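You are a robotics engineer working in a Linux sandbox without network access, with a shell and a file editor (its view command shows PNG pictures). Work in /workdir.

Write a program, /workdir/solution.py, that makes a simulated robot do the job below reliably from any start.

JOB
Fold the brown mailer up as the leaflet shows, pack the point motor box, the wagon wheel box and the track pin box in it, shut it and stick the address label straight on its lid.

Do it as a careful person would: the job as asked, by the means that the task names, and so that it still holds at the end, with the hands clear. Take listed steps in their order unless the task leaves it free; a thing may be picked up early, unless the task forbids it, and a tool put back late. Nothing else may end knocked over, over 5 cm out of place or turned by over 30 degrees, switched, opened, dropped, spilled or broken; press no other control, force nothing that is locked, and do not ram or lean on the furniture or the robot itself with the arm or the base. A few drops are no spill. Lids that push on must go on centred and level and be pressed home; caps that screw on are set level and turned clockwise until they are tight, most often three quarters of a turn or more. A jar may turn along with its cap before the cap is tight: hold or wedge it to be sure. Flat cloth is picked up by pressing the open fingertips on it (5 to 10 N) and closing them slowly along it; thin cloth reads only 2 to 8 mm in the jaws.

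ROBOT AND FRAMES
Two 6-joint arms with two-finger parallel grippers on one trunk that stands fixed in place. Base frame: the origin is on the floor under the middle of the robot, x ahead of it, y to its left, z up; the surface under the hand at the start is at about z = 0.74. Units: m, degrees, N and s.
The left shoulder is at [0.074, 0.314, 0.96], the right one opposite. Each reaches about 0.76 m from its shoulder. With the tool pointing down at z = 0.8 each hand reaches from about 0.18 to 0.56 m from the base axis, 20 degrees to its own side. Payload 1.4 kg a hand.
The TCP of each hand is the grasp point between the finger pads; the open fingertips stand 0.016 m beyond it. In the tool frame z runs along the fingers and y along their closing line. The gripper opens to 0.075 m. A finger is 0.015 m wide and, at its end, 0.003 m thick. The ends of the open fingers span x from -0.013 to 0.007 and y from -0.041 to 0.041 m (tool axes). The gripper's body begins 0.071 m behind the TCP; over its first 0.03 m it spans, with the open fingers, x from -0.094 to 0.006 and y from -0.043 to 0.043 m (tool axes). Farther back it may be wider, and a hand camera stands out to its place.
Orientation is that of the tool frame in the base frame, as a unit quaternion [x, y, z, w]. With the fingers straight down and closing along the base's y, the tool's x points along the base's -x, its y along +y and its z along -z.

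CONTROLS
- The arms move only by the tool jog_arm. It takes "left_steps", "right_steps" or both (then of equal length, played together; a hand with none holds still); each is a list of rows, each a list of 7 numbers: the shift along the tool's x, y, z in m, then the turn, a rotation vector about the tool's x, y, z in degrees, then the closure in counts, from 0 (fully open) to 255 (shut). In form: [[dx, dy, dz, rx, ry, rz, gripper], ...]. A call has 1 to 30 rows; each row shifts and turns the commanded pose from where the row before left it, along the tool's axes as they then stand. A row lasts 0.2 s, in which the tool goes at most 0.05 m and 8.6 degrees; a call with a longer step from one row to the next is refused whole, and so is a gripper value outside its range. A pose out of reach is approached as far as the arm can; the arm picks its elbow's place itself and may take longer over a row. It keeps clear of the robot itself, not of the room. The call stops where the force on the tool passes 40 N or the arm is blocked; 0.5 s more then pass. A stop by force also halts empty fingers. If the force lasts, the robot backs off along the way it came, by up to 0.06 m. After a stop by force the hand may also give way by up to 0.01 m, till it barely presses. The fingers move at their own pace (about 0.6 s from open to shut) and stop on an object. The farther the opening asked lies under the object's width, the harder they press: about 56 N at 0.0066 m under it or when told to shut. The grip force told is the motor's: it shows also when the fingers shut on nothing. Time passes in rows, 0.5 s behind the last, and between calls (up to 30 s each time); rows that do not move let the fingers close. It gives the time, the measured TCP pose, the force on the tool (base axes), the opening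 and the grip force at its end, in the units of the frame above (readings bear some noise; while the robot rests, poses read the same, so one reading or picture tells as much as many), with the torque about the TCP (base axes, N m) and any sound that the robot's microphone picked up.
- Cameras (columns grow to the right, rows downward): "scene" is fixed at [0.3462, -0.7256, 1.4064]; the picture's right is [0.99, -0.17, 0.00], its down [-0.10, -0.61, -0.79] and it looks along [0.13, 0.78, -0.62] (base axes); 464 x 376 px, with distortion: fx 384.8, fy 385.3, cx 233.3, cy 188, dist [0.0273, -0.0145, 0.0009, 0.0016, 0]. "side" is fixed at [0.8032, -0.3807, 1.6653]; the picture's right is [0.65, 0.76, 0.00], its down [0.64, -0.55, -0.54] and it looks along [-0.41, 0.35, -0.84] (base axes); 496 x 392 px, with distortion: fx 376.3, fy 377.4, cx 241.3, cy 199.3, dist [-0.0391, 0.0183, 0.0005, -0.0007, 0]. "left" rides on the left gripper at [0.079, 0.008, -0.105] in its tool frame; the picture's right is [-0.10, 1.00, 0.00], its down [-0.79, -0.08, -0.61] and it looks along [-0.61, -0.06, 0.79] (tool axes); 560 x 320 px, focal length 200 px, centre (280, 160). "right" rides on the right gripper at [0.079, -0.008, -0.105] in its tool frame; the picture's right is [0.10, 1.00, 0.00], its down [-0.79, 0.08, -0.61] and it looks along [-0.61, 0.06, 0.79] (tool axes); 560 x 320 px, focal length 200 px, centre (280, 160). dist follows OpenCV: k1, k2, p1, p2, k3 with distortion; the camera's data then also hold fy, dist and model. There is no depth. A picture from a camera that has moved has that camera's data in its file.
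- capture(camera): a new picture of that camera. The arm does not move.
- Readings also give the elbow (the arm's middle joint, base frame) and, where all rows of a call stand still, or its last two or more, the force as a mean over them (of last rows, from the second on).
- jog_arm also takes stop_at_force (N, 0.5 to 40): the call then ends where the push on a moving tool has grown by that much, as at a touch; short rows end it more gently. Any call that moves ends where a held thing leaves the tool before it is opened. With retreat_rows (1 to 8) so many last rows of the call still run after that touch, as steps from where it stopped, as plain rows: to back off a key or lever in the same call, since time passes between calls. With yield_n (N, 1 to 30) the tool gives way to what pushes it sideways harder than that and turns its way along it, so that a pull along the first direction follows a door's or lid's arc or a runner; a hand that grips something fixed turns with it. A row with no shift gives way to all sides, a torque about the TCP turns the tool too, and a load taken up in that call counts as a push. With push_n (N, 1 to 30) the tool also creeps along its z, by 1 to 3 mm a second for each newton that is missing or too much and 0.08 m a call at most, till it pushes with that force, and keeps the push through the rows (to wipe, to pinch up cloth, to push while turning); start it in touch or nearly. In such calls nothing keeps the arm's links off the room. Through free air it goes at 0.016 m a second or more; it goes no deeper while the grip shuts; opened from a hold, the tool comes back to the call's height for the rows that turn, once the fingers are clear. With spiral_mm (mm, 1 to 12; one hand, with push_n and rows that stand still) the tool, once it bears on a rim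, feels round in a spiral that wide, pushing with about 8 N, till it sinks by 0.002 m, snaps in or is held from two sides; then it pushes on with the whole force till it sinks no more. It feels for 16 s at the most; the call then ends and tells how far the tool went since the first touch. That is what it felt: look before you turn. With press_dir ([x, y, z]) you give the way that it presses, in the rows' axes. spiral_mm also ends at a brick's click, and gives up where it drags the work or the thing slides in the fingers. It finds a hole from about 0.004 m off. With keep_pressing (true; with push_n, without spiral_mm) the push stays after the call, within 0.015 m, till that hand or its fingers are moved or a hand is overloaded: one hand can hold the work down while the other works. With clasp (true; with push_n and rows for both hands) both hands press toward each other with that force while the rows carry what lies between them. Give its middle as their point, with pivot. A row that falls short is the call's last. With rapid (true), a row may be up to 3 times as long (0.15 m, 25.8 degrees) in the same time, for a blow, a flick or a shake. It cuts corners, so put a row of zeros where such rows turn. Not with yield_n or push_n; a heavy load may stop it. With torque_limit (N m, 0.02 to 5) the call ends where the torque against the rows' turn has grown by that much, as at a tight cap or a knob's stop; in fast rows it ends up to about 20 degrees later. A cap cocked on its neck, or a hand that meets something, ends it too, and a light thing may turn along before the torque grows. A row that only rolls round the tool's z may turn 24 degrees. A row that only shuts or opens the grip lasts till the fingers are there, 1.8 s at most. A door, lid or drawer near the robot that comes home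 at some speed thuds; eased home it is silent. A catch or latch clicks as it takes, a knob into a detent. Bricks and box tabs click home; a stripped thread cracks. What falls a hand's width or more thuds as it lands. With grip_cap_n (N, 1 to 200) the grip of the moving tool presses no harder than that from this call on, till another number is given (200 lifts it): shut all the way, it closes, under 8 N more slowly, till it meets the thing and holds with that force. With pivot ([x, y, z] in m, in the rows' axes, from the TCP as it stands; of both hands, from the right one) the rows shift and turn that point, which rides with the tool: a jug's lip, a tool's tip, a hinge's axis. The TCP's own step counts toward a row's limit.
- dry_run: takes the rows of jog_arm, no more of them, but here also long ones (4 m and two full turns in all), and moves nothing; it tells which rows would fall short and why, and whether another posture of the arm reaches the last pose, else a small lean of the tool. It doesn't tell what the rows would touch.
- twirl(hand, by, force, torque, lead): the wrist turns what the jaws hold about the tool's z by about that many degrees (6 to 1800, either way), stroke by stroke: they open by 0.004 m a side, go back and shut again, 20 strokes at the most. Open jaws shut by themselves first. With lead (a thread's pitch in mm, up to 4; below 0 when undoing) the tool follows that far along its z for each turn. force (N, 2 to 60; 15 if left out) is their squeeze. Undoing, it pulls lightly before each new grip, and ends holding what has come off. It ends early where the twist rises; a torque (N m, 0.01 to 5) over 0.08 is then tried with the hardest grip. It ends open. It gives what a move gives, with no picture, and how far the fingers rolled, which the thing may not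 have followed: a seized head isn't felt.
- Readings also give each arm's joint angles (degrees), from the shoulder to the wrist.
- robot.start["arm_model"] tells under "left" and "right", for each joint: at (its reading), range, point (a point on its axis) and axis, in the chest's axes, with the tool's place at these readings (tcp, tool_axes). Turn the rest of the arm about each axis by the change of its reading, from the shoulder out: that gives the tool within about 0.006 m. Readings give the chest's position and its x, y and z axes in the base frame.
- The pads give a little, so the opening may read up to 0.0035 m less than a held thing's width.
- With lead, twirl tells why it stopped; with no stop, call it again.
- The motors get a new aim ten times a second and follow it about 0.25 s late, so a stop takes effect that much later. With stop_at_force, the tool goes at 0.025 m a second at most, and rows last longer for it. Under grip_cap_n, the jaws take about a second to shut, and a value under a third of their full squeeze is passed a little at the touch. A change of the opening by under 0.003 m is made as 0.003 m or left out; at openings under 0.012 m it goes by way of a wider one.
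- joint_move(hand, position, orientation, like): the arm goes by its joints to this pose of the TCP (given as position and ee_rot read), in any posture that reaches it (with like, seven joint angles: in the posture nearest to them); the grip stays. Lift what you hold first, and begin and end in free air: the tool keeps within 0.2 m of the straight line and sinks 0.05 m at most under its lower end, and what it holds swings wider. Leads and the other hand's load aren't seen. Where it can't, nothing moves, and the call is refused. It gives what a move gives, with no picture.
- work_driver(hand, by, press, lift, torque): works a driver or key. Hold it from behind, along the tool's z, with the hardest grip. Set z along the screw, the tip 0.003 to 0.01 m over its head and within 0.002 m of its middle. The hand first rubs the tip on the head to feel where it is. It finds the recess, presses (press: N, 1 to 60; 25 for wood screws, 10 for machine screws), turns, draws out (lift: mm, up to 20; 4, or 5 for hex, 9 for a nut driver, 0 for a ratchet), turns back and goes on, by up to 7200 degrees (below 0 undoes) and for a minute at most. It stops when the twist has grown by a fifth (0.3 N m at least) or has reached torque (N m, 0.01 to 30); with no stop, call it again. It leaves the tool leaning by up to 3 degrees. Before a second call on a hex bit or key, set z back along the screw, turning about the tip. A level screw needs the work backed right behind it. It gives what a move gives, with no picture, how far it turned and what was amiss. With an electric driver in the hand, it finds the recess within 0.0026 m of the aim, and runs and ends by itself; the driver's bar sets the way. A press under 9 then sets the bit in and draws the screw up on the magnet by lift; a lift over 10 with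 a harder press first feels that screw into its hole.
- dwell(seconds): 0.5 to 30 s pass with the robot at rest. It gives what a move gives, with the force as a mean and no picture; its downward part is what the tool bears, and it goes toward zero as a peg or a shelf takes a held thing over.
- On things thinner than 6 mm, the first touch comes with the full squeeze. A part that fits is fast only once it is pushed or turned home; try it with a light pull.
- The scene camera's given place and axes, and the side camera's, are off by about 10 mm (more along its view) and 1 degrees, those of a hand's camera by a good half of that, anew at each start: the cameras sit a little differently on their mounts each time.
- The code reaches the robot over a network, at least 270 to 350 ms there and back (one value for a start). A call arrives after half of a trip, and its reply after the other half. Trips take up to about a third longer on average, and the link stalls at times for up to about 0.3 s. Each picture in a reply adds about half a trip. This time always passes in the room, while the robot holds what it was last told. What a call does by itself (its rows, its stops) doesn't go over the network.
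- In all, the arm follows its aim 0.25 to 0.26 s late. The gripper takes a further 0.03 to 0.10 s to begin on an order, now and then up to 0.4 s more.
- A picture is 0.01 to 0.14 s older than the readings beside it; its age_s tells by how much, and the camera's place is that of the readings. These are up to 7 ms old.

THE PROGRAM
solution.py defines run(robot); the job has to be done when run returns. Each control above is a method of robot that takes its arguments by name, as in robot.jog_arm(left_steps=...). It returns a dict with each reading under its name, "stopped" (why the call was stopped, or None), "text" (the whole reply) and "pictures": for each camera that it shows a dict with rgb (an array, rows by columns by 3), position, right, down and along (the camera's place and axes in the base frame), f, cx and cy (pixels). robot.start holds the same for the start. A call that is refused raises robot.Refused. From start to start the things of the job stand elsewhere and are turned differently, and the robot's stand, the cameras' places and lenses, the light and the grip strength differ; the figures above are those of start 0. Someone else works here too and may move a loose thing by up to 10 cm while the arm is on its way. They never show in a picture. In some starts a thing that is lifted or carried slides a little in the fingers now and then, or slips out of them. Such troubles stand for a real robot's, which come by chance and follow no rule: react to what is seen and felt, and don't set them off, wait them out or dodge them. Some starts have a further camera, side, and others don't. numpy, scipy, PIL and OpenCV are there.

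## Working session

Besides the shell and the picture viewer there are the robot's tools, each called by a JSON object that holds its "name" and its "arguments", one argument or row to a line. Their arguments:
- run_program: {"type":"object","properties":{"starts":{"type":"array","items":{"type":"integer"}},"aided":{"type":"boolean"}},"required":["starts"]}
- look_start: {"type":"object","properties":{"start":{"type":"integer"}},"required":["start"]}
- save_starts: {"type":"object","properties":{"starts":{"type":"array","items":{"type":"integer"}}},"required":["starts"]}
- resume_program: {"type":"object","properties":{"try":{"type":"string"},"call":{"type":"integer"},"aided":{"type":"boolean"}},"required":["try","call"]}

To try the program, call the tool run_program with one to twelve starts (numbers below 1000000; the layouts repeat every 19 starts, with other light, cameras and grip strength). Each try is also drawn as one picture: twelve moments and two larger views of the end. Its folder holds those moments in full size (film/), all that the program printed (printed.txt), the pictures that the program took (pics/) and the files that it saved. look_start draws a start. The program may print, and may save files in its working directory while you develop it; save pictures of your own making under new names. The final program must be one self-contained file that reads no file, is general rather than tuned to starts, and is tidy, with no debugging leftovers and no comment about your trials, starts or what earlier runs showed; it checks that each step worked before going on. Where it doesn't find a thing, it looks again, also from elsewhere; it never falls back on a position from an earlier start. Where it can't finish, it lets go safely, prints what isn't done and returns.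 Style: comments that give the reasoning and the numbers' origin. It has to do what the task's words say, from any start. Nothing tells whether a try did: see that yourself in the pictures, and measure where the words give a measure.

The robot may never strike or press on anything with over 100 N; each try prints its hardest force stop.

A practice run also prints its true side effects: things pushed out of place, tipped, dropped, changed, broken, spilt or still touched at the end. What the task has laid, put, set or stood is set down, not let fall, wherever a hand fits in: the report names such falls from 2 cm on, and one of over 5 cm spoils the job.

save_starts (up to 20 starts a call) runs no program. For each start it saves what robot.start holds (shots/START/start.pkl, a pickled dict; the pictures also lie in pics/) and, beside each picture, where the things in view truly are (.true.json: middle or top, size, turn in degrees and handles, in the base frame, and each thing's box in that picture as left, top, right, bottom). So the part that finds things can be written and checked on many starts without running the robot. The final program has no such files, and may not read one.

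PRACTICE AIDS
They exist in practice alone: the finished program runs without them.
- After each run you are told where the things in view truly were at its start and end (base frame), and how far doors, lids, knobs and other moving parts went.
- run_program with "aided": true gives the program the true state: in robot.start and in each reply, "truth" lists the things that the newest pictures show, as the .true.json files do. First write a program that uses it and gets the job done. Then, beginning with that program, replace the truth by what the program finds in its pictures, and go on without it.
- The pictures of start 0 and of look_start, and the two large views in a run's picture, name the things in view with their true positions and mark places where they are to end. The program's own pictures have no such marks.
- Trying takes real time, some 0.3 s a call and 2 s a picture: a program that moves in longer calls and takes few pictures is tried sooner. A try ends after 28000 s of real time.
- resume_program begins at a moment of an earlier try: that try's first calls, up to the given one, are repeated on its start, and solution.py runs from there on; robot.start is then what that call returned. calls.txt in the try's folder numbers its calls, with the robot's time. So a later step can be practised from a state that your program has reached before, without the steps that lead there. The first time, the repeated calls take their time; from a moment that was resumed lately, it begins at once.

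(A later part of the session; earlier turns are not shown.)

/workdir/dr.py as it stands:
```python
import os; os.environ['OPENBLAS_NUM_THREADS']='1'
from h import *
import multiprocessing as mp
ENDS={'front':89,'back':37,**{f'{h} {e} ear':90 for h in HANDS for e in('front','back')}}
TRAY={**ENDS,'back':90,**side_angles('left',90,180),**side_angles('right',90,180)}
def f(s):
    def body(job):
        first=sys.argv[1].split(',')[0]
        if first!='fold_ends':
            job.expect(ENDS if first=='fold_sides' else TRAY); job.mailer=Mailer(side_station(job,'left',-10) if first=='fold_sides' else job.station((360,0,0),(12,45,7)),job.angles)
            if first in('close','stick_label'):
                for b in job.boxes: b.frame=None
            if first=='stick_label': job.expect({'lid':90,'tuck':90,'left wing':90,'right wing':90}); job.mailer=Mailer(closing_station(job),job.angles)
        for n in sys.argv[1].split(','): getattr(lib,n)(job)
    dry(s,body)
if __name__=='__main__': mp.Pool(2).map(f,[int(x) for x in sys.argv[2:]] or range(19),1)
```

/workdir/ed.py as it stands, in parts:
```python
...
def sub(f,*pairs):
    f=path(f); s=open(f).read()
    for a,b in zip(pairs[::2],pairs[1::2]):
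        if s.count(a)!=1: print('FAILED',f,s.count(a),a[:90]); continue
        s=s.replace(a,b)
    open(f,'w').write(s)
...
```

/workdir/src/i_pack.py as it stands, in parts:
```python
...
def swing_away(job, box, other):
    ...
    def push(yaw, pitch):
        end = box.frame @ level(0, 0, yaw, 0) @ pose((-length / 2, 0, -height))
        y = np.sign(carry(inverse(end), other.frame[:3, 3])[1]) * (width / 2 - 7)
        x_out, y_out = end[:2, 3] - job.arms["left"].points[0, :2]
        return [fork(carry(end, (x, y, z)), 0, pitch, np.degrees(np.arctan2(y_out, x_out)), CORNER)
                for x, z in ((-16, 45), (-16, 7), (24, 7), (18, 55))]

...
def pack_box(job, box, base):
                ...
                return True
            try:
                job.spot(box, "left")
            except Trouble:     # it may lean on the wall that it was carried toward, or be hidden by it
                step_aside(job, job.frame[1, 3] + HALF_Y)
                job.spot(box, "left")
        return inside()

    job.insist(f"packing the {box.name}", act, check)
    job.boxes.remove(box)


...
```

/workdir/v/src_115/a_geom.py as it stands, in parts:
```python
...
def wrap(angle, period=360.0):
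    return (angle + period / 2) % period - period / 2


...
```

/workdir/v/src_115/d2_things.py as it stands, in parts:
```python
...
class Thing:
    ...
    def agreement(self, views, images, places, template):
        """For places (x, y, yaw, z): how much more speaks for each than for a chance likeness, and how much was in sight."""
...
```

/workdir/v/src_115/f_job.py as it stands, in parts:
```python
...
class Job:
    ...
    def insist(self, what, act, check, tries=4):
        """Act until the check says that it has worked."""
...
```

```bash
cd /workdir && cat src/f_job.py src/l_run.py
```

```text
# ---------------------------------------------------------------- what is known, and the basic moves

SAG = 5.5       # degrees by which the back wall stands steeper when the floor is flat than when the blank is tipped
LOOKOUTS = ((420, 330, 0), (340, 200, -50), (330, 400, 50), (520, 250, -60), (400, 60, -75), (330, 120, -120))


class Job:
    """What is known of the table, and the moves that every step is made of."""

    def __init__(self, robot):
        self.rig = Rig(robot)
        self.arms = self.rig.arms
        self.mailer, self.tipped = None, False
        self.edge = 0.0             # the table reaches at least this near the robot
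        self.boxes, self.label, self.board, self.leaflet = other_things()
        self.rests = {}
        self.busy = set()           # hands that hold the mailer and must stay

    @property
    def frame(self):
        return self.mailer.frame

    @property
    def angles(self):
        return self.mailer.angles

    def expect(self, angles):
        self.mailer = self.mailer.folded(angles)

    def obstacles(self):
        things = (*self.boxes, self.label, self.board, self.leaflet)
        return {t.name: (t.solid, t.frame) for t in things if t.frame is not None}

    def world(self, mailer=None):
        return {**self.obstacles(), **(panels_of(mailer or self.lying(self.tipped)) if self.mailer else {})}

    def cameras(self, first=None):
        return list(dict.fromkeys([first or "scene", *self.rig.fixed, *HANDS]))

    # ---- looking

    def lying(self, tipped):
        """While its back wall is half up, the blank may tip back until the lid lies on the table."""
        return self.mailer.folded({"floor": self.angles["back"] - SAG, "back": 0}) if tipped else self.mailer

    def see(self, first=None, ranges=None, least=1, doubt=2.0):
        """Fit the mailer anew, taking one camera after another until its place and the angles with these ranges are certain.

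        What a hand's camera shows of that arm's error becomes its trim, so that hand and mailer
        agree where they are about to meet.
        """
        ranges, cameras = ranges or {}, self.cameras(first)

        def measured(tipped, frame):
            wanted = {"floor" if tipped and name == "back" else name: span for name, span in ranges.items()}
            return measure(views, Mailer(frame, self.lying(tipped).angles), wanted)

        def lid_down():
            return fit.angles["back"] < 8 < self.angles["back"] - 7 and fit.angles["floor"] < 10

        views = [self.rig.look(camera) for camera in cameras[:least - 1]]
        for camera in cameras[least - 1:]:
            views.append(self.rig.look(camera))
            fit = measured(self.tipped, self.frame)
            if fit.met > 70 and fit.share > 0.6 and not lid_down() and all(fit.doubt[c] < doubt and n > 10 for c, n in fit.leads.items()):
                break
        else:
            for tipped in (False, True)[:1 + (15 < self.angles["back"] < 50)]:
                if (fit.share < 0.7 or lid_down()) and tipped != self.tipped:
                    fit = max(fit, measured(tipped, self.frame), key=lambda f: f.score)
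                if fit.share < 0.55:    # it has been pushed, or someone has moved it
                    shape = self.lying(tipped)
                    moved = max((fit_mailer(views, Mailer(frame, shape.angles), (12, 12, 0, 0, 0, 5), only=~moved_by(ranges))
                                 for frame in mailer_thing(shape).places(views)), key=lambda f: f.score, default=fit)
                    fit = max(fit, measured(tipped, moved.frame), key=lambda f: f.score)
            if fit.share < 0.4 or fit.met < 60:
                raise Trouble("the mailer is not to be seen in the shape expected")
        for view, found in zip(views, fit.cameras):
            if view.hand and view.hand not in self.busy:
                self.arms[view.hand].trim = found @ inverse(view.pose) @ self.arms[view.hand].trim
        self.mailer = Mailer(fit.frame, {**self.angles, **{c: fit.angles[c] for name in fit.leads for c in alike(name, 0)}, "floor": 0})
        self.tipped = fit.angles["floor"] > 10
        if self.tipped:
            self.expect({"back": fit.angles["floor"] + SAG})
        return fit

    def spot(self, thing, hand, fixed=False):
        """Find a thing where it was, else anywhere; if need be, the hands go to look from other places."""
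        views = [self.rig.look(camera) for camera in (self.rig.fixed if fixed else [hand])]
        rise = 2 * (thing in self.boxes and not fixed)      # a box may lie on something else than its board
        if thing.frame is not None and thing.find(views, thing.frame, rise) and thing.quality > 0.55:
            return
        views += [] if fixed else [self.rig.look(camera) for camera in self.rig.fixed]
        for spy, target in [(None, None)] + [(h, tool((x, y * SIDE[h], 920), (15, 0), facing * SIDE[h]))
                                              for h in (hand, other_hand(hand)) for x, y, facing in LOOKOUTS]:
            if spy and spy not in self.busy:
                q, miss = self.arms[spy].reach(target)
                if miss > 10 or min(self.room(spy, q, OPEN).values()) < 15:
                    continue
                self.travel(spy, target, OPEN)
                views = [self.rig.look(camera) for camera in (spy, *self.rig.fixed)]
            if thing.find(views):
                return
        raise Trouble(f"the {thing.name} is nowhere to be seen")

    # ---- moving through free air

    def room(self, hand, q, opening):
        return Posture(self.arms[hand], q, opening).room(self.world(), Posture(self.arms[other_hand(hand)]))

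    def travel(self, hand, target, opening=None, like=None, yielding=False):
        """Go round everything to a pose; the other hand makes way if it has to and is free to."""
        arm, other = self.arms[hand], other_hand(hand)
        opening = arm.grip if opening is None else opening
        if np.linalg.norm(gap(arm.true(arm.aim_q), target)) > 70:
            arm.trim = np.eye(4)
        goal, miss = arm.reach(target) if like is None else arm.solve(target, like)
        if miss > 15:
            raise Trouble(f"the {hand} hand cannot reach {np.round(target[:3, 3])}")
        for guard in (0, 12, 24):
            arm.unbias()
            way, stays = None, yielding or other in self.busy or self.parked(other)
            if stays or self.room(hand, goal, opening)["other arm"] > 70:
                ways = (route(arm, goal, opening, self.world(), Posture(self.arms[other]), guard, keep) for keep in (18, 9)[:1 + stays])
                way = next(filter(None, ways), None)
            if way is None and not stays:
                self.travel(other, self.rest(other), yielding=True)
                continue
            if way is None:
                break
            rows = self.rig.thin(arm, [(q, opening) for q in way])
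            if opening < arm.grip and min(self.room(hand, arm.aim_q, opening).values()) < 6:
                rows = [(q, arm.grip) for q, _ in rows[:3]] + (rows[3:] or rows[-1:])   # the jaws may still be astride card
            stopped = self.rig.play({hand: rows}, may_stop=True)
            if not stopped or "blocked" in stopped and np.linalg.norm(gap(arm.now(), target)) < 20:
                return
            if "reach" not in stopped:
                raise Trouble(f"the {hand} arm was stopped on its way: {stopped}")
        raise Trouble(f"the {hand} hand finds no free way to {np.round(target[:3, 3])}")

    def rest(self, hand):
        """Where a hand waits: aside, facing the mailer, and hiding the least of it from the fixed cameras."""
        if hand not in self.rests:
            arm, k = self.arms[hand], SIDE[hand]
            eyes = np.array([View(self.rig.robot.start["pictures"][c]).told[:3, 3] for c in self.rig.fixed])[:, None, None]
            rays = unit(block(range(280, 560, 40), range(-180, 181, 60), [780])[:, None] - eyes)

            def hidden(T):
                balls, radii = arm.links(arm.reach(T)[0])
                balls, radii = np.r_[balls, [carry(T, (-30, 0, -80))]], np.r_[radii, 70]
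                return (np.linalg.norm(cross(rays, balls - eyes), axis=-1) < radii + 10).any(-1).mean()

            self.rests[hand] = min((tool((x, k * y, 950), (20 * cosd(facing), -20 * k * sind(facing)), -facing * k) for x, y, facing in
                                    ((320, 370, 65), (270, 470, 50), (200, 540, 30), (440, 400, 70))), key=lambda T: round(8 * hidden(T)))
        return self.rests[hand]

    def parked(self, hand):
        return np.linalg.norm(gap(self.arms[hand].now(), self.rest(hand))) < 50

    def park(self, *hands):
        for hand in hands or HANDS:
            if not self.parked(hand):
                self.travel(hand, self.rest(hand))

    def approach(self, hand, key, opening, like=None, thing=None, **looking):
        """Go to the pose that `key` gives for the mailer, or the thing, as it then is, and look again from there."""
        for _ in range(3):
            target = key()
            self.travel(hand, target, opening, like)
            arrived = self.arms[hand].aim_q
            if thing:
                self.spot(thing, hand)      # which may send the hand off to look
            else:
                self.see(hand, **looking)
            if self.arms[hand].aim_q is arrived and np.linalg.norm(gap(target, key())) < 12:
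                self.rig.go(hand, key(), slack=15)
                return self.rig.settle(hand)
        raise Trouble("it does not stay where it was seen")

    def rating(self, hand, keys, opening, ignore=(), enough=8.0, spare=12.0):
        """The least room, up to enough, that a hand has at these (pose, mailer); it counts against them if they are barely in reach."""
        arm = self.arms[hand]
        worst, q = enough, arm.reach(keys[0][0])[0]
        for target, mailer in keys:
            q, miss = arm.solve(target, q)
            farther = arm.solve(pose(spare * unit((target[:3, 3] - arm.points[0]) * (1, 1, 0))) @ target, q)[1]
            room = Posture(arm, q, opening).room(self.world(mailer))
            worst = min(worst, enough - miss - farther / 3 + 0.5, *(v for n, v in room.items() if not n.startswith(("fingers table", *ignore))))
        return worst

    def feasible(self, hand, options, opening, ignore=(), enough=8.0, spare=12.0):
        """The first of the options (value, keys) that has enough room, else the best."""
        rated = []
        for value, keys in options:
            rated.append((self.rating(hand, keys, opening, ignore, enough, spare), value))
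            if rated[-1][0] >= enough:
                break
        return max(rated, key=lambda r: r[0])[1]

    # ---- holding and letting go

    def hold(self, hand, spots, force, against, shapes=({},), z=CARD + 1):
        """Press the card down with the shut fingertips, in a posture that leaves room for the other hand's poses."""
        arm, other, k = self.arms[hand], self.arms[other_hand(hand)], SIDE[hand]
        if self.tipped:
            self.let_go(hand)       # a wall that it has just let go of may have risen between its fingers
        q = other.reach(against[0])[0]
        postures = [Posture(other, q := other.solve(T, q)[0], 50) for T in against]
        worlds = [self.world(self.mailer.folded(shape)) for shape in shapes]

        under = ["fingers table"] + ["fingers " + n for n, T in unfold({**self.angles, **shapes[0]}).items() if abs(T[2, 2]) > 0.999]

        def key(choice, up):
            inward, spot, forward, facing = choice
            return self.frame @ tool((*spot, z + up), (forward, -k * inward), -k * facing)

        def room(choice):
            q, miss = arm.reach(key(choice, 8))
            mine = Posture(arm, q, 0)
            rooms = [v + 12 * (n in under) for world in worlds for n, v in mine.room(world).items()]
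            # A nearly straight elbow lurches, and its force readings mean nothing.
            spare = STRETCH * (1 - cosd((q[2] - STRAIGHT) / 2)) - max(arm.overreach(mine.tool), -3)
            return min(20 - miss, spare + 4, *rooms, *(mine.from_arm(p) - 5 for p in postures))

        rated = []
        for choice in product((12, 25, 40), spots, (5, -5, 15, 28), (0, 30, 60, 90)):
            rated.append((room(choice), choice))
            if rated[-1][0] > 16:
                break
        choice = max(rated)[1]
        B_LOG("    hold", round(max(rated)[0]), choice)
        self.approach(hand, lambda: key(choice, 12 + self.tilt(choice[1][0])), 0)
        self.press(hand, key(choice, 0), force)

    def tilt(self, x):
        """How far above the table the floor may stand at this x; a tipped blank leans by up to 37 degrees."""
        return self.tipped * (HALF_X + 10 - x) * 0.75

    def press(self, hand, target, force):
        self.busy.add(hand)
        self.tipped = False
        self.rig.touch(hand, target, force=force)

    def lift(self, *hands):
        for hand in hands:
            here = self.arms[hand].now()
            self.rig.go(hand, here, raised(here, 25), slack=30, may_stop=True)
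            self.busy.discard(hand)
            if self.arms[hand].now()[2, 3] < here[2, 3] + 5:
                raise Trouble(f"the {hand} hand cannot rise")

    def release(self, hand, opening=16, distance=45):
        """Open the jaws and draw the fingers straight back."""
        self.rig.grasp(hand, opening, may_stop=True)
        self.rig.go(hand, withdrawn(self.arms[hand].true(self.arms[hand].aim_q), distance), slack=40)
        self.busy.discard(hand)

    def let_go(self, *hands):
        """After a mishap: free these hands, or both, and take them out of the way."""
        hands = hands or HANDS
        self.busy -= set(hands)
        for hand in hands:
            arm = self.arms[hand]
            arm.load = None
            if not self.parked(hand):
                self.rig.go(hand, (arm.now(), min(arm.opening + 14, OPEN)), may_stop=True, slack=40, grip_cap_n=200)
                here = arm.now()

                def room(way):
                    return sum(min(self.room(hand, arm.solve(pose(t * way) @ here, arm.q)[0], arm.grip).values()) for t in (0.3, 0.6, 1))

                ways = [45 * unit(a * UP - b * here[:3, 2] + (c, 0, 0)) for a, b, c in ((0.3, 1, 0), (1, 1, 0), (1, 0, 0), (1, 0, 0.7))]
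                self.rig.go(hand, pose(max(ways, key=room)) @ here, speed=60, may_stop=True, slack=60)
        for hand in hands:
            try:
                self.park(hand)
            except Trouble:     # hemmed in, as far as is known; above it all there is room
                self.rig.go(hand, raised(self.arms[hand].now(), 90), speed=60, may_stop=True, slack=90)
        self.park(*hands)

    def insist(self, what, act, check, tries=4):
        """Act until the check says that it has worked."""
        upset = False
        for attempt in range(tries + 1):
            try:
                if upset:
                    self.let_go()
                if attempt and check():
                    return
                upset = False
                if attempt < tries:
                    act()
            except (Trouble, self.rig.robot.Refused) as trouble:
                print(f"{what}: {trouble}")
                upset = True
        raise Defeat(what)

    # ---- where to work

    def outline(self, shape):
        """Points all over the mailer with these angles changed, in its own frame."""
        return np.vstack([carry(T, SLABS[name].points[::3]) for name, T in unfold({**self.angles, **shape}).items()])

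    def crowding(self, frame, points, margin):
        """How much these points of a frame come within the margin of the mailer's neighbours."""
        return sum(max(margin - solid.distance(carry(inverse(T) @ frame, points)).min(), 0) ** 2
                   for solid, T in (*self.obstacles().values(), (STAND, pose((14, 0, 0))))) / 9

    def next_stop(self, goal):
        """The goal, or else a place to the side, if the mailer would brush a neighbour on the straight way."""
        outline, aside = self.outline({}), pose((0, goal[1, 3] - self.frame[1, 3], 0)) @ self.frame
        straight, bent = (sum(self.crowding(between(start, goal, t), outline, 15) for t in (0.15, 0.3, 0.45, 0.6, 0.75))
                          for start in (self.frame, aside))
        return aside if abs(gap(self.frame, aside)[1]) > 8 and bent + 8 < straight else goal

    def station(self, nominal, leeway, shapes=({},), hands=(), front=45.0):
        """A frame near the nominal (x, y, yaw) at which the mailer's shapes and these hand poses (in its frame) clear its neighbours.

        The table must reach `front` mm nearer than its middle. Where the mailer will do as it lies, that is the answer.
        """
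        outlines = [self.outline(shape) for shape in ({}, *shapes)]
        grips = [carry(T, solid.points[::3]) for T, opening in hands for solid in hand_solids(opening)]
        points, here = np.vstack(outlines + grips), np.r_[self.frame[:2, 3], yaw_of(self.frame)]

        def cost(place):
            on_the_way = sum(self.crowding(level(*(here + t * (place - here))), outlines[0], 6) for t in (0.3, 0.65))
            return ((((place - nominal) / leeway) ** 2).sum() + self.crowding(level(*place), points, 16) + on_the_way
                    + max(self.edge + front - place[0], 0) ** 2 / 16)

        moves = block(*[(-1, 0, 1)] * 3) * leeway
        place = min([here, *(nominal + 1.5 * moves), *(nominal + np.outer((-4, -3, 3, 4), (0, leeway[1], 0)))], key=cost)
        for scale in (1, 1, 0.5, 0.5, 0.25, 0.25):
            place = min(place + scale * moves, key=cost)
        return self.frame if cost(here) < cost(place) + 1.5 else level(*place)


# ---------------------------------------------------------------- the survey

# Postures from which a hand looks at the blank: shift from the anchor, lean and facing (all for
# the left hand), and opening. They differ in every joint, so that each joint's error shows.
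SIGHTS = (((0, 0, 170), (15, -15), -20, 75), ((-20, 50, 110), (0, 0), 0, 0), ((0, 150, 90), (5, -48), 0, 75),
          ((-10, 60, 110), (45, -10), 10, 75), ((40, -30, 110), (30, -10), 30, 0), ((0, 20, 100), (15, -15), -80, 75),
          ((-60, 0, 130), (20, 5), -120, 0), ((60, 40, 90), (35, -25), -40, 75))


def find_neighbours(job, views):
    """Find what lies round the mailer, so that it can be kept clear of."""
    views = [masked(view, job.mailer, PANELS) for view in views]
    for thing in (job.leaflet, *job.boxes, job.board):
        if not thing.find([view for view in views if not view.hand]):
            thing.find(views, lenient=True)
    job.spot(job.label, "right", fixed=True)
    job.park()


def survey(job):
    """Find the flat blank, and learn from it how the arms and cameras truly stand."""
    rig = job.rig
    job.park("left", "right")
    for _ in range(3):
        views = [rig.look(c) for c in job.cameras()]
        blank = mailer_thing(Mailer(np.eye(4)))
        if not blank.find(views, lenient=True):
            continue
        job.mailer = Mailer(blank.frame)
        job.leaflet.find(views)
        sights = [sight(view, job.mailer) for view in views]
        anchor = np.clip(job.frame[:3, 3], (350, -30, TABLE), (400, 30, TABLE))
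        for hand, k in SIDE.items():
            for (x, y, z), lean, facing, opening in SIGHTS:
                target = tool(anchor + (x, k * y, z), (lean[0], k * lean[1]), k * facing)
                q, miss = job.arms[hand].reach(target)
                if miss < 10 and min(job.room(hand, q, opening).values()) > 20:
                    job.travel(hand, target, opening)
                    sights.append(sight(rig.look(hand), job.mailer))
            job.park(hand)
        # The sightings fit together only if the blank has lain still meanwhile.
        again = sight(rig.look("scene"), job.mailer)
        if not sights[0] or not again or np.linalg.norm(inverse(again[1])[:3, 3] - inverse(sights[0][1])[:3, 3]) > 3:
            continue
        sights = [s for s in sights if s]
        if all(sum(s[0].hand == hand for s in sights) >= 4 for hand in HANDS):
            job.mailer = Mailer(calibrate(rig, sights, job.frame))
            for view, seen, _ in sights:
                view.pose = job.frame @ seen
            find_neighbours(job, [s[0] for s in sights])
            # The blank lay with its nearest corner no more than about 20 mm over the table's edge.
            job.edge = min(carry(T, SLABS[n].points)[:, 0].min() for n, T in zip(PANELS, job.mailer.panels)) + 20
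            B_MARK(job, "cal")
            return
    raise Trouble("the flat blank was not seen well enough")


# ---------------------------------------------------------------- the job

STEPS = (("finding the blank", survey), ("folding its ends up", fold_ends), ("rolling its sides in", fold_sides),
         ("packing the boxes", pack), ("shutting the lid", close), ("sticking the label on", stick_label))


def run(robot):
    job = Job(robot)
    for done, (_, step) in enumerate(STEPS):
        try:
            step(job)
        except Exception as why:    # whatever it is, the hands must still let go
            print(f"Given up ({why}). Not done: {', '.join(name for name, _ in STEPS[done:])}.")
            try:
                job.let_go()
            except (Trouble, robot.Refused) as trouble:
                print(f"The hands could not be taken away: {trouble}")
            return
    print("The mailer is folded, packed, shut and labelled.")
```

```bash
cd /workdir && grep -n "box\"" src/d2_things.py | head; grep -n "def other_things" -A25 src/d2_things.py; cat ed.py; cat mk
```

```text
172:    boxes = [box("point motor box", (85, 50, 17), lambda v: ramp(np.minimum(-0.07 - v.red, 0.3 - abs(v.blue)), 0.08)),
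173:             box("wagon wheel box", (75, 45, 16), lambda v: ramp(np.minimum.reduce([-0.32 - v.blue - v.red, 0.45 - v.red, v.light + 1]), 0.2)),
174:             box("track pin box", (60, 40, 16), lambda v: ramp(v.red + 0.3 * v.blue - 0.4, 0.25))]
170:def other_things():
171-    """The boxes, largest first, the label on its feeder, the board and the leaflet; measures are from pictures."""
172-    boxes = [box("point motor box", (85, 50, 17), lambda v: ramp(np.minimum(-0.07 - v.red, 0.3 - abs(v.blue)), 0.08)),
173-             box("wagon wheel box", (75, 45, 16), lambda v: ramp(np.minimum.reduce([-0.32 - v.blue - v.red, 0.45 - v.red, v.light + 1]), 0.2)),
174-             box("track pin box", (60, 40, 16), lambda v: ramp(v.red + 0.3 * v.blue - 0.4, 0.25))]
175-    # The white label's last 24 mm stand out over the near edge of the feeder, and curl up a little. The
176-    # feeder has under 0.45 of the label's light and the table 0.7 to 0.85, so each needs a look of its own.
177-    label, feeder = slab_marks(80, 60, 0, (0.7, 2, 6)), slab_marks(118, 120, FEEDER, (8,), 43) * (1, 1, 1, 1, 1, 1, -0.7)
178-    label = label[(label[:, 6] < 0) | (label[:, 5] > 0)]
179-    label[:, 2] = np.interp(label[:, 0], (-40, -16), (CURL, 0))
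180-    label = np.r_[label, feeder[(feeder[:, 0] > 0) | (feeder[:, 2] < -9)], marks(block((55, 75), (-40, -20, 0, 20, 40), [0]), UP, -3)]
181-    free = (label[:, 0] < -8) & (label[:, 2] >= 0)
182-    label = np.c_[label[:, :6], label[:, 6] * ~free, label[:, 6] * free]
183-    faces = np.r_[marks(block((-2, 14, 30), (-20, 0, 20), [0]), UP, 3), marks(block((0, 25), (-45, 45), [0]), UP, -3),
184-                  marks(block((55, 85), (-45, 0, 45), [0]), UP, -2), marks(block((-28,), (-20, 0, 20), [0]), UP, 1),
185-                  slab_marks(118, 120, FEEDER, (14,), 43).reshape(16, 7, 7)[np.arange(16) % 4 > 0, 1::2].reshape(-1, 7) * (1, 1, 1, 1, 1, 1, -1)]
186-    label = Thing("label", [lambda v: ramp(whiteness(v) - 0.56, 0.14), lambda v: ramp(whiteness(v) - 0.87, 0.07)], label,
187-                  [block((-16, 102), (-60, 60), (-FEEDER, 0)), block((-41, 0), (-31, 31), (-2, 1))],
188-                  TABLE + FEEDER, (230, 680, -620, -120), range(-50, 51, 10), (80, 60, 0), faces)
189-    board = Thing("board", [lambda v: ramp(np.maximum(v.red - v.blue - 0.15, -0.15 - v.red), 0.1)], slab_marks(110, 240, BOARD, (3, 10)),
190-                  [block((-55, 55), (-120, 120), (-BOARD, 0))], TABLE + BOARD, (200, 780, 130, 600), range(0, 180, 10), (110, 240, BOARD))
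191-    # The leaflet's frame is the middle of its foot; it leans at 60 degrees and has ten dark pictures in three rows.
192-    slope = turn((0, -60, 0))
193-    pictures = np.r_[block((140, 225), (-153, -52, 52, 153), [0]), block([55], (-85, 102), [0]), block([55], (-145, 80), [0])]
194-    paper = np.r_[block((188, 115), (-195, -98, 4, 104, 200), [0]), block((20, 55), (-190, -20, 25, 185), [0])]
195-    sheet = np.r_[marks(pictures @ slope.T, slope[:, 2], -1.5), marks(paper @ slope.T, slope[:, 2], 1)]
import glob,sys
sys.tracebacklimit=0
def path(f): return f if '/' in f else glob.glob('/workdir/src/'+f+'*')[0]
def sub(f,*pairs):
    f=path(f); s=open(f).read()
    for a,b in zip(pairs[::2],pairs[1::2]):
        if s.count(a)!=1: print('FAILED',f,s.count(a),a[:90]); continue
        s=s.replace(a,b)
    open(f,'w').write(s)
def cut(f,a,b,new):
    f=path(f); s=open(f).read()
    if s.count(a)!=1: return print('FAILED cut',f,s.count(a),a[:90])
    i=s.index(a); k=s.index(b,i+1) if b else len(s)
    open(f,'w').write(s[:i]+new+s[k:])
#!/usr/bin/env python3
"""mk 'body' | mk RUN_START:tag 'body' [RUN_START:tag 'body' ...]   ('>stage' in a body runs all stages from there on)"""
import sys,re
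ST=['survey','fold_ends','fold_sides','pack','close','stick_label']
a=sys.argv[1:]; a=['',a[0]] if len(a)==1 else a
s="import os; os.environ['OPENBLAS_NUM_THREADS']='1'\nimport sys; sys.path.insert(0,'/workdir')\nimport h as H\nfrom h import *\ncv2.setNumThreads(1)\n"; cases=[]
for i,(ck,body) in enumerate(zip(a[::2],a[1::2])):
    body=re.sub(r'>(\w+)(?:\.\.(\w+))?$',lambda m:'\n'.join(f'{x}(job)' for x in ST[ST.index(m[1]):ST.index(m[2] or ST[-1])+1]),body)
    s+=f"def body{i}(job):\n"+''.join('    '+l+'\n' for l in body.split('\n')); p=None
    if ck:
        d,t=ck.split(':'); p=f"/workdir/runs/{d.replace('_','_start')}/ck_{t}.pkl"
        print(d,[l[:22] for l in open(p.rsplit('/',1)[0]+'/log.txt') if l.startswith('CHECK '+t+' ')])
    cases.append(f"({p!r},body{i})")
open('/workdir/solution.py','w').write(s+f"def run(robot): pick(robot,[{','.join(cases)}])\n")
```

```bash
cd /workdir && cat > e1.py <<'E'
from ed import *
sub('i_pack','((-16, 45), (-16, 7), (24, 7), (18, 55))','((-20, 45), (-20, 9), (24, 9), (18, 55))',
 'job.insist(f"packing the {box.name}", act, check)','job.insist(f"packing the {box.name}", act, check, 6)')
E
python3 e1.py; cp -r src v/src_117; ./build; (timeout 300 python3 dr.py fold_ends,fold_sides 0 1 | tail -8; timeout 200 python3 dr.py pack,close,stick_label 0 1 | tail -8); ./build
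```

```text
2963 lines
0 ears(345,-0,0) back(429,-0,0) front(429,-0,0) twisted(365,-10,0) left(365,-10,0) tray(365,-10,0) | Job.press:r:right back ear=5 Job.lift:r:right back ear=5 hold_back_up:r:right wing=5 lift_side:r:right wing=5 Job.release:r:right wing=5
1 ears(345,0,-0) back(427,22,-0) front(427,22,-0) twisted(362,10,-2) left(362,10,-2) tray(365,110,-0) | hold_back_up:r:right wing=5 lift_side:r:right wing=5 Job.release:r:right wing=5 fold:l:other arm=6 Job.lift:r:other arm=6
0 motor(452,-10,0) wheel(452,-10,0) pin(452,-10,0) wings(452,-10,0) tuck(452,-10,0) shut(452,-10,0) stuck(452,-10,0) | tuck_in:r:right wing=3 crease_tuck:r:lid=4 tuck_in:r:lid=4 crease_tuck:r:tuck=5 crease_tuck:r:right wing=5 fold_wings:r:tuck=5 fold_wings:l:tuck=5
    grip -1 wagon wheel box -334.0 -0.882947592858927 45
1 motor(452,-10,0) wheel(452,-10,0) pin(452,-10,0) wings(452,-10,0) tuck(452,-10,0) shut(452,-10,0) stuck(452,-10,0) | take_box:l:stand=-1 put_box:l:stand=-1 Job.travel:l:stand=-1 Job.travel:l:tuck=2 Job.approach:l:tuck=2 put_box:l:tuck=2 put_box:l:lid=2 tuck_in:r:right wing=3 crease_tuck:r:lid=4 tuck_in:r:lid=4 crease_tuck:r:tuck=5 crease_tuck:r:right wing=5 fold_wings:r:tuck=5 fold_wings:l:tuck=5
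2963 lines
```

```bash
cd /workdir && python3 - <<'E'
import ast,re
s=open('solution.py').read()
t=ast.parse(s)
names=[n.id for n in ast.walk(t) if isinstance(n,ast.Name) and isinstance(n.ctx,ast.Load)]+[n.attr for n in ast.walk(t) if isinstance(n,ast.Attribute) and isinstance(n.ctx,ast.Load)]
from collections import Counter
c=Counter(names)
# unused top-level
for n in t.body:
    if isinstance(n,(ast.FunctionDef,ast.ClassDef)):
        if not c[n.name]: print('unused',n.name)
        if isinstance(n,ast.ClassDef):
            for m in n.body:
                if isinstance(m,ast.FunctionDef) and not c[m.name] and not m.name.startswith('__'): print('unused method',n.name,m.name)
    elif isinstance(n,ast.Assign):
        for x in ast.walk(n):
            if isinstance(x,ast.Name) and isinstance(x.ctx,ast.Store) and not c[x.id]: print('unused const',x.id)
    elif isinstance(n,(ast.Import,ast.ImportFrom)):
        for a in n.names:
            if not c[(a.asname or a.name)]: print('unused import',a.name)
# unused locals
for f in ast.walk(t):
    if isinstance(f,ast.FunctionDef):
        st={x.id for x in ast.walk(f) if isinstance(x,ast.Name) and isinstance(x.ctx,ast.Store)}
        ld={x.id for x in ast.walk(f) if isinstance(x,ast.Name) and isinstance(x.ctx,ast.Load)}
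        args={a.arg for a in f.args.args+f.args.kwonlyargs}
        u=[x for x in (st|args)-ld if x not in('_','self')]
        if u: print(f.name,f.lineno,u)
# attributes stored never loaded
sa={n.attr for n in ast.walk(t) if isinstance(n,ast.Attribute) and isinstance(n.ctx,ast.Store)}
print('attr',[a for a in sa if not c[a]])
import builtins
defined={x.id for x in ast.walk(t) if isinstance(x,ast.Name) and isinstance(x.ctx,ast.Store)}|{x.name for x in ast.walk(t) if isinstance(x,(ast.FunctionDef,ast.ClassDef))}|{x.arg for x in ast.walk(t) if isinstance(x,ast.arg)}|{a.asname or a.name for n in ast.walk(t) if isinstance(n,(ast.Import,ast.ImportFrom)) for a in n.names}|{x.name for x in ast.walk(t) if isinstance(x,ast.ExceptHandler)}
print('undefined',{n.id for n in ast.walk(t) if isinstance(n,ast.Name) and isinstance(n.ctx,ast.Load)}-defined-set(dir(builtins)))
print(Counter(min(len(l)//10*10,150) for l in s.splitlines() if len(l)>120))
print([l for l in s.splitlines() if re.search(r'\b(trial|start \d|run \d|practice|debug|earlier run|open\()',l)])
E
```

```text
unused wrap
unused run
climb 748 ['support']
attr []
undefined set()
Counter({120: 68, 130: 41, 140: 7})
[]
```

```bash
cd /workdir && grep -n "def wrap" -B2 -A6 src/*.py; grep -n "wrap(" src/*.py h.py dr.py| head; grep -n "def climb" -A22 src/*.py; sed -n 1,40p solution.py
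```

```text
src/a_geom.py-90-
src/a_geom.py-91-
src/a_geom.py:92:def wrap(angle, period=360.0):
src/a_geom.py-93-    return (angle + period / 2) % period - period / 2
src/a_geom.py-94-
src/a_geom.py-95-
src/a_geom.py-96-def sind(a):
src/a_geom.py-97-    return np.sin(np.radians(a))
src/a_geom.py-98-
src/a_geom.py:92:def wrap(angle, period=360.0):
src/d2_things.py:76:    def climb(self, views, images, template, place, steps, rounds):
src/d2_things.py-77-        """Step to the best neighbouring place, with steps that halve whenever none is better."""
src/d2_things.py-78-        moves = np.unique(np.stack(np.meshgrid(*[(-1, 0, 1)] * 4), -1).reshape(-1, 4) * steps, axis=0)
src/d2_things.py-79-        for _ in range(4 * rounds):
src/d2_things.py-80-            score, support = self.agreement(views, images, place + moves, template)
src/d2_things.py-81-            best = score.argmax()
src/d2_things.py-82-            place = place + moves[best]
src/d2_things.py-83-            if not moves[best].any():
src/d2_things.py-84-                moves, rounds = moves / 2, rounds - 1
src/d2_things.py-85-                if not rounds:
src/d2_things.py-86-                    break
src/d2_things.py-87-        return score[best], place
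src/d2_things.py-88-
src/d2_things.py-89-    def images(self, views):
src/d2_things.py-90-        return [[look(view) for look in self.looks] for view in views]
src/d2_things.py-91-
src/d2_things.py-92-    def places(self, views):
src/d2_things.py-93-        """The likeliest frames in the thing's whole region."""
src/d2_things.py-94-        images = self.images(views)
src/d2_things.py-95-        x0, x1, y0, y1 = self.region
src/d2_things.py-96-        spots = block(range(x0, x1, 10), range(y0, y1, 10), [0]) @ np.eye(3, 4) + (0, 0, 0, self.top)
src/d2_things.py-97-        if self.size:       # where nothing of the right look is near, there is no need to try
src/d2_things.py-98-            ring = marks(block((-14, 0, 14), (-14, 0, 14), [0]), UP, 1)
import re
from copy import copy
from functools import cache
from itertools import product

import cv2
import numpy as np
from scipy.sparse.csgraph import dijkstra
from scipy.spatial import ConvexHull
from scipy.spatial.transform import Rotation

# Lengths are in mm and angles in degrees unless a name says otherwise; poses are 4 x 4 matrices.
TABLE = 740.0                       # height of the table top, from the task
HANDS = ("left", "right")
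SIDE = {"left": 1, "right": -1}     # sign of y on each hand's own side
UP = np.array([0.0, 0.0, 1.0])


class Trouble(Exception):
    """A step did not work."""


class Defeat(Exception):
    """A step did not work however often it was tried."""


# ---------------------------------------------------------------- poses

def unit(v):
    v = np.asarray(v, float)
    return v / np.maximum(np.linalg.norm(v, axis=-1, keepdims=True), 1e-12)


def turn(vector):
    """Rotation matrix of a rotation vector in degrees."""
    return cv2.Rodrigues(np.radians(np.asarray(vector, float)))[0]


def turn_of(R):
    """Rotation vector, in degrees, of a rotation matrix."""
```

```bash
cd /workdir && cat > e1.py <<'E'
from ed import *
sub('a_geom','''def wrap(angle, period=360.0):
    return (angle + period / 2) % period - period / 2


''','')
sub('d2_things','''            score, support = self.agreement(views, images, place + moves, template)
            best = score.argmax()
            place = place + moves[best]
            if not moves''','''            score, _ = self.agreement(views, images, place + moves, template)
            best = score.argmax()
            place = place + moves[best]
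            if not moves''',
)
sub('a_geom','import re\nfrom copy','''"""Folds the mailer, packs the three boxes, shuts it and sticks the label on its lid.

The mailer is modelled as panels on creases and fitted to the pictures before and after every fold, which is
how each step is checked. The flat blank first serves as a target from which the arms' and cameras' errors are learnt.
"""
import re
from copy''')
E
python3 e1.py; grep -n "wrap" src/*.py h.py dr.py | head -3; ./build; python3 -c "import solution"; cp -r src v/src_117b
```

```text
2964 lines
```

{"name": "run_program", "arguments": {
  "starts": [168,169,170,171,172,173,174,175,176,177,178,179]
}}

```text
start 168: the program ran to its end; ended at 1432 s after 970 calls; force stops 0; side effects: none; picture: runs/117_start168/film.png
truly, at the start (base frame, m): brown mailer middle [0.25, 0.027, 0.741], turned -73.0 degrees; point motor box middle [0.386, 0.494, 0.754], turned -22.0 degrees; brown mailer inside top [0.254, 0.028, 0.743], turned -73.0 degrees; wagon wheel box middle [0.355, 0.418, 0.754], turned -22.0 degrees; track pin box middle [0.324, 0.343, 0.754], turned -22.0 degrees; address label middle [0.4, -0.355, 0.815], turned -96.0 degrees; order board middle [0.356, 0.42, 0.743], turned -22.0 degrees; brown mailer back wall middle [0.34, 0.054, 0.741], turned to -0.0 degrees (shut 90.0, open 0.0); brown mailer right outer wall middle [0.288, -0.097, 0.741], turned to -0.0 degrees (shut 90.0, open 0.0); brown mailer right back ear middle [0.371, -0.057, 0.741], turned to 0.0 degrees (shut 90.0, open 0.0); brown mailer front wall middle [0.162, 0.0, 0.741], turned to 0.0 degrees (shut 90.0, open 0.0); brown mailer right front ear middle [0.196, -0.11, 0.741], turned to -0.0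 degrees (shut 90.0, open 0.0); brown mailer right wall top middle [0.299, -0.136, 0.741], turned to 0.0 degrees (shut 90.0, open 0.0); brown mailer left outer wall middle [0.213, 0.152, 0.741], turned to -0.0 degrees (shut 90.0, open 0.0); brown mailer right inner wall middle [0.31, -0.173, 0.741], turned to 0.0 degrees (shut 90.0, open 0.0); brown mailer left back ear middle [0.305, 0.164, 0.741], turned to 0.0 degrees (shut 90.0, open 0.0)
truly, at the end (base frame, m): address label middle [0.448, -0.037, 0.814], turned -93.0 degrees; label feeder middle [0.443, -0.36, 0.777], turned -96.0 degrees; order board middle [0.356, 0.42, 0.743], turned -22.0 degrees; brown mailer right wall top middle [0.441, -0.104, 0.814], turned to 93.3 degrees (shut 90.0, open 0.0); brown mailer right outer wall middle [0.441, -0.107, 0.778], turned to 89.6 degrees (shut 90.0, open 0.0); brown mailer right inner wall middle [0.441, -0.1, 0.778], turned to 86.2 degrees (shut 90.0, open 0.0); brown mailer right lid wing middle [0.443, -0.096, 0.785], turned to 89.2 degrees (shut 90.0, open 0.0); brown mailer left wall top middle [0.45, 0.076, 0.814], turned to 93.1 degrees (shut 90.0, open 0.0); brown mailer left outer wall middle [0.45, 0.08, 0.778], turned to 89.6 degrees (shut 90.0, open 0.0); brown mailer left inner wall middle [0.449, 0.073, 0.778], turned to 86.3 degrees (shut 90.0, open 0.0); brown mailer lid middle [0.446, -0.014, 0.812], turned to 91.4 degrees (shut 90.0, open 0.0); brown mailer front wall middle [0.388, -0.011, 0.778], turned to 89.4 degrees (shut 90.0, open 0.0); brown mailer back wall middle [0.501, -0.016, 0.778], turned to 91.0 degrees (shut 90.0, open 0.0)
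truly, parts that move: brown mailer back wall turns from 90 (shut) to 0 (open) degrees: -0 at the start, -0.1 to 92.4 on the way, 91 at the end; brown mailer right outer wall turns from 90 (shut) to 0 (open) degrees: -0 at the start, -0.4 to 90.3 on the way, 89.6 at the end; brown mailer right back ear turns from 90 (shut) to 0 (open) degrees: 0 at the start, 0 to 164.6 on the way, 89.5 at the end; brown mailer front wall turns from 90 (shut) to 0 (open) degrees: 0 at the start, 0 to 154.9 on the way, 89.4 at the end; brown mailer right front ear turns from 90 (shut) to 0 (open) degrees: -0 at the start, -50 to 160.1 on the way, 89.5 at the end; brown mailer right wall top turns from 90 (shut) to 0 (open) degrees: 0 at the start, -1.3 to 99.5 on the way, 93.3 at the end; brown mailer left outer wall turns from 90 (shut) to 0 (open) degrees: -0 at the start, -2.6 to 90.3 on the way, 89.6 at the end; brown mailer right inner wall turns from 90 (shut) to 0 (open) degrees: 0 at the start, -0.6 to 109.7 on the way, 86.2 at the end
sticking the label on: the right hand has shut to 9 mm, not on what it should hold
The mailer is folded, packed, shut and labelled.

start 169: the program ran to its end; ended at 1286 s after 911 calls; force stops 0; side effects: none; picture: runs/117_start169/film.png
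truly, at the start (base frame, m): brown mailer middle [0.442, -0.122, 0.741], turned -106.0 degrees; point motor box middle [0.484, 0.228, 0.754], turned 111.0 degrees; brown mailer inside top [0.446, -0.123, 0.743], turned -106.0 degrees; wagon wheel box middle [0.56, 0.258, 0.754], turned 111.0 degrees; track pin box middle [0.636, 0.288, 0.754], turned 111.0 degrees; address label middle [0.525, -0.422, 0.815], turned -117.0 degrees; brown mailer front wall middle [0.353, -0.096, 0.741], turned to 0.0 degrees (shut 90.0, open 0.0); brown mailer right front ear middle [0.322, -0.207, 0.741], turned to -0.0 degrees (shut 90.0, open 0.0); brown mailer left front ear middle [0.385, 0.014, 0.741], turned to -0.0 degrees (shut 90.0, open 0.0); brown mailer right outer wall middle [0.406, -0.247, 0.741], turned to -0.0 degrees (shut 90.0, open 0.0); brown mailer right wall top middle [0.395, -0.285, 0.741], turned to 0.0 degrees (shut 90.0, open 0.0); brown mailer left outer wall middle [0.477, 0.003, 0.741], turned to -0.0 degrees (shut 90.0, open 0.0); brown mailer right inner wall middle [0.384, -0.323, 0.741], turned to 0.0 degrees (shut 90.0, open 0.0); brown mailer back wall middle [0.531, -0.147, 0.741], turned to -0.0 degrees (shut 90.0, open 0.0); brown mailer right back ear middle [0.498, -0.258, 0.741], turned to 0.0 degrees (shut 90.0, open 0.0); brown mailer left wall top middle [0.488, 0.042, 0.741], turned to 0.0 degrees (shut 90.0, open 0.0)
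truly, at the end (base frame, m): address label middle [0.453, -0.03, 0.814], turned -93.0 degrees; order board middle [0.559, 0.263, 0.743], turned 109.0 degrees; brown mailer left wall top middle [0.458, 0.081, 0.814], turned to 94.6 degrees (shut 90.0, open 0.0); brown mailer left outer wall middle [0.459, 0.084, 0.778], turned to 89.7 degrees (shut 90.0, open 0.0); brown mailer left inner wall middle [0.458, 0.077, 0.778], turned to 84.8 degrees (shut 90.0, open 0.0); brown mailer left lid wing middle [0.46, 0.073, 0.785], turned to 89.2 degrees (shut 90.0, open 0.0); label feeder middle [0.563, -0.442, 0.777], turned -117.0 degrees; brown mailer front wall middle [0.396, -0.006, 0.778], turned to 89.4 degrees (shut 90.0, open 0.0); brown mailer tuck flap middle [0.399, -0.006, 0.777], turned to 88.2 degrees (shut 90.0, open 0.0); brown mailer lid middle [0.453, -0.009, 0.812], turned to 91.4 degrees (shut 90.0, open 0.0)
truly, parts that move: brown mailer front wall turns from 90 (shut) to 0 (open) degrees: 0 at the start, 0 to 153.3 on the way, 89.4 at the end; brown mailer right front ear turns from 90 (shut) to 0 (open) degrees: -0 at the start, -42.5 to 161.3 on the way, 89.5 at the end; brown mailer left front ear turns from 90 (shut) to 0 (open) degrees: -0 at the start, -42.5 to 160.2 on the way, 89.5 at the end; brown mailer right outer wall turns from 90 (shut) to 0 (open) degrees: -0 at the start, -0.6 to 90.3 on the way, 89.6 at the end; brown mailer right wall top turns from 90 (shut) to 0 (open) degrees: 0 at the start, -0.8 to 99.5 on the way, 94 at the end; brown mailer left outer wall turns from 90 (shut) to 0 (open) degrees: -0 at the start, -1 to 90.3 on the way, 89.7 at the end; brown mailer right inner wall turns from 90 (shut) to 0 (open) degrees: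 0 at the start, -0.9 to 105.3 on the way, 85.4 at the end; brown mailer back wall turns from 90 (shut) to 0 (open) degrees: -0 at the start, -0 to 92.4 on the way, 91 at the end
sticking the label on: the right hand has shut to 5 mm, not on what it should hold
The mailer is folded, packed, shut and labelled.

start 170: the program ran to its end; ended at 1279 s after 821 calls; force stops 0; side effects: none; picture: runs/117_start170/film.png
truly, at the start (base frame, m): brown mailer middle [0.308, 0.026, 0.741], turned -89.0 degrees; point motor box middle [0.353, 0.404, 0.754], turned 99.0 degrees; brown mailer inside top [0.312, 0.026, 0.743], turned -89.0 degrees; wagon wheel box middle [0.434, 0.416, 0.754], turned 99.0 degrees; track pin box middle [0.515, 0.428, 0.754], turned 99.0 degrees; address label middle [0.415, -0.319, 0.815], turned -116.0 degrees; brown mailer front wall middle [0.216, 0.024, 0.741], turned to 0.0 degrees (shut 90.0, open 0.0); brown mailer right front ear middle [0.219, -0.091, 0.741], turned to -0.0 degrees (shut 90.0, open 0.0); brown mailer right outer wall middle [0.311, -0.104, 0.741], turned to -0.0 degrees (shut 90.0, open 0.0); brown mailer right wall top middle [0.312, -0.144, 0.741], turned to 0.0 degrees (shut 90.0, open 0.0); brown mailer back wall middle [0.401, 0.028, 0.741], turned to -0.0 degrees (shut 90.0, open 0.0); brown mailer right back ear middle [0.402, -0.087, 0.741], turned to 0.0 degrees (shut 90.0, open 0.0); brown mailer left front ear middle [0.214, 0.139, 0.741], turned to -0.0 degrees (shut 90.0, open 0.0); brown mailer left outer wall middle [0.305, 0.156, 0.741], turned to -0.0 degrees (shut 90.0, open 0.0); brown mailer right inner wall middle [0.313, -0.183, 0.741], turned to 0.0 degrees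 (shut 90.0, open 0.0); brown mailer left back ear middle [0.397, 0.143, 0.741], turned to 0.0 degrees (shut 90.0, open 0.0)
truly, at the end (base frame, m): address label middle [0.447, -0.037, 0.814], turned -89.0 degrees; order board middle [0.432, 0.416, 0.743], turned 99.0 degrees; brown mailer left wall top middle [0.45, 0.075, 0.814], turned to 92.7 degrees (shut 90.0, open 0.0); brown mailer left outer wall middle [0.45, 0.078, 0.778], turned to 89.6 degrees (shut 90.0, open 0.0); brown mailer left inner wall middle [0.45, 0.071, 0.778], turned to 86.9 degrees (shut 90.0, open 0.0); brown mailer left lid wing middle [0.452, 0.067, 0.785], turned to 89.0 degrees (shut 90.0, open 0.0); label feeder middle [0.454, -0.338, 0.777], turned -116.0 degrees; brown mailer lid middle [0.452, -0.015, 0.812], turned to 91.4 degrees (shut 90.0, open 0.0); brown mailer front wall middle [0.394, -0.016, 0.778], turned to 89.4 degrees (shut 90.0, open 0.0); brown mailer tuck flap middle [0.398, -0.016, 0.777], turned to 88.2 degrees (shut 90.0, open 0.0)
truly, parts that move: brown mailer front wall turns from 90 (shut) to 0 (open) degrees: 0 at the start, 0 to 155.7 on the way, 89.4 at the end; brown mailer right front ear turns from 90 (shut) to 0 (open) degrees: -0 at the start, -52.5 to 161.7 on the way, 89.5 at the end; brown mailer right outer wall turns from 90 (shut) to 0 (open) degrees: -0 at the start, -0.6 to 90.3 on the way, 89.6 at the end; brown mailer right wall top turns from 90 (shut) to 0 (open) degrees: 0 at the start, -0.9 to 99.3 on the way, 93 at the end; brown mailer back wall turns from 90 (shut) to 0 (open) degrees: -0 at the start, -0 to 92.4 on the way, 91 at the end; brown mailer right back ear turns from 90 (shut) to 0 (open) degrees: 0 at the start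, 0 to 160.9 on the way, 89.5 at the end; brown mailer left front ear turns from 90 (shut) to 0 (open) degrees: -0 at the start, -52.5 to 161.2 on the way, 89.5 at the end; brown mailer left outer wall turns from 90 (shut) to 0 (open) degrees: -0 at the start, -0.5 to 90.3 on the way, 89.6 at the end
packing the track pin box: it does not stay where it was seen
The mailer is folded, packed, shut and labelled.

start 171: the program ran to its end; ended at 1222 s after 847 calls; force stops 0; side effects: none; picture: runs/117_start171/film.png
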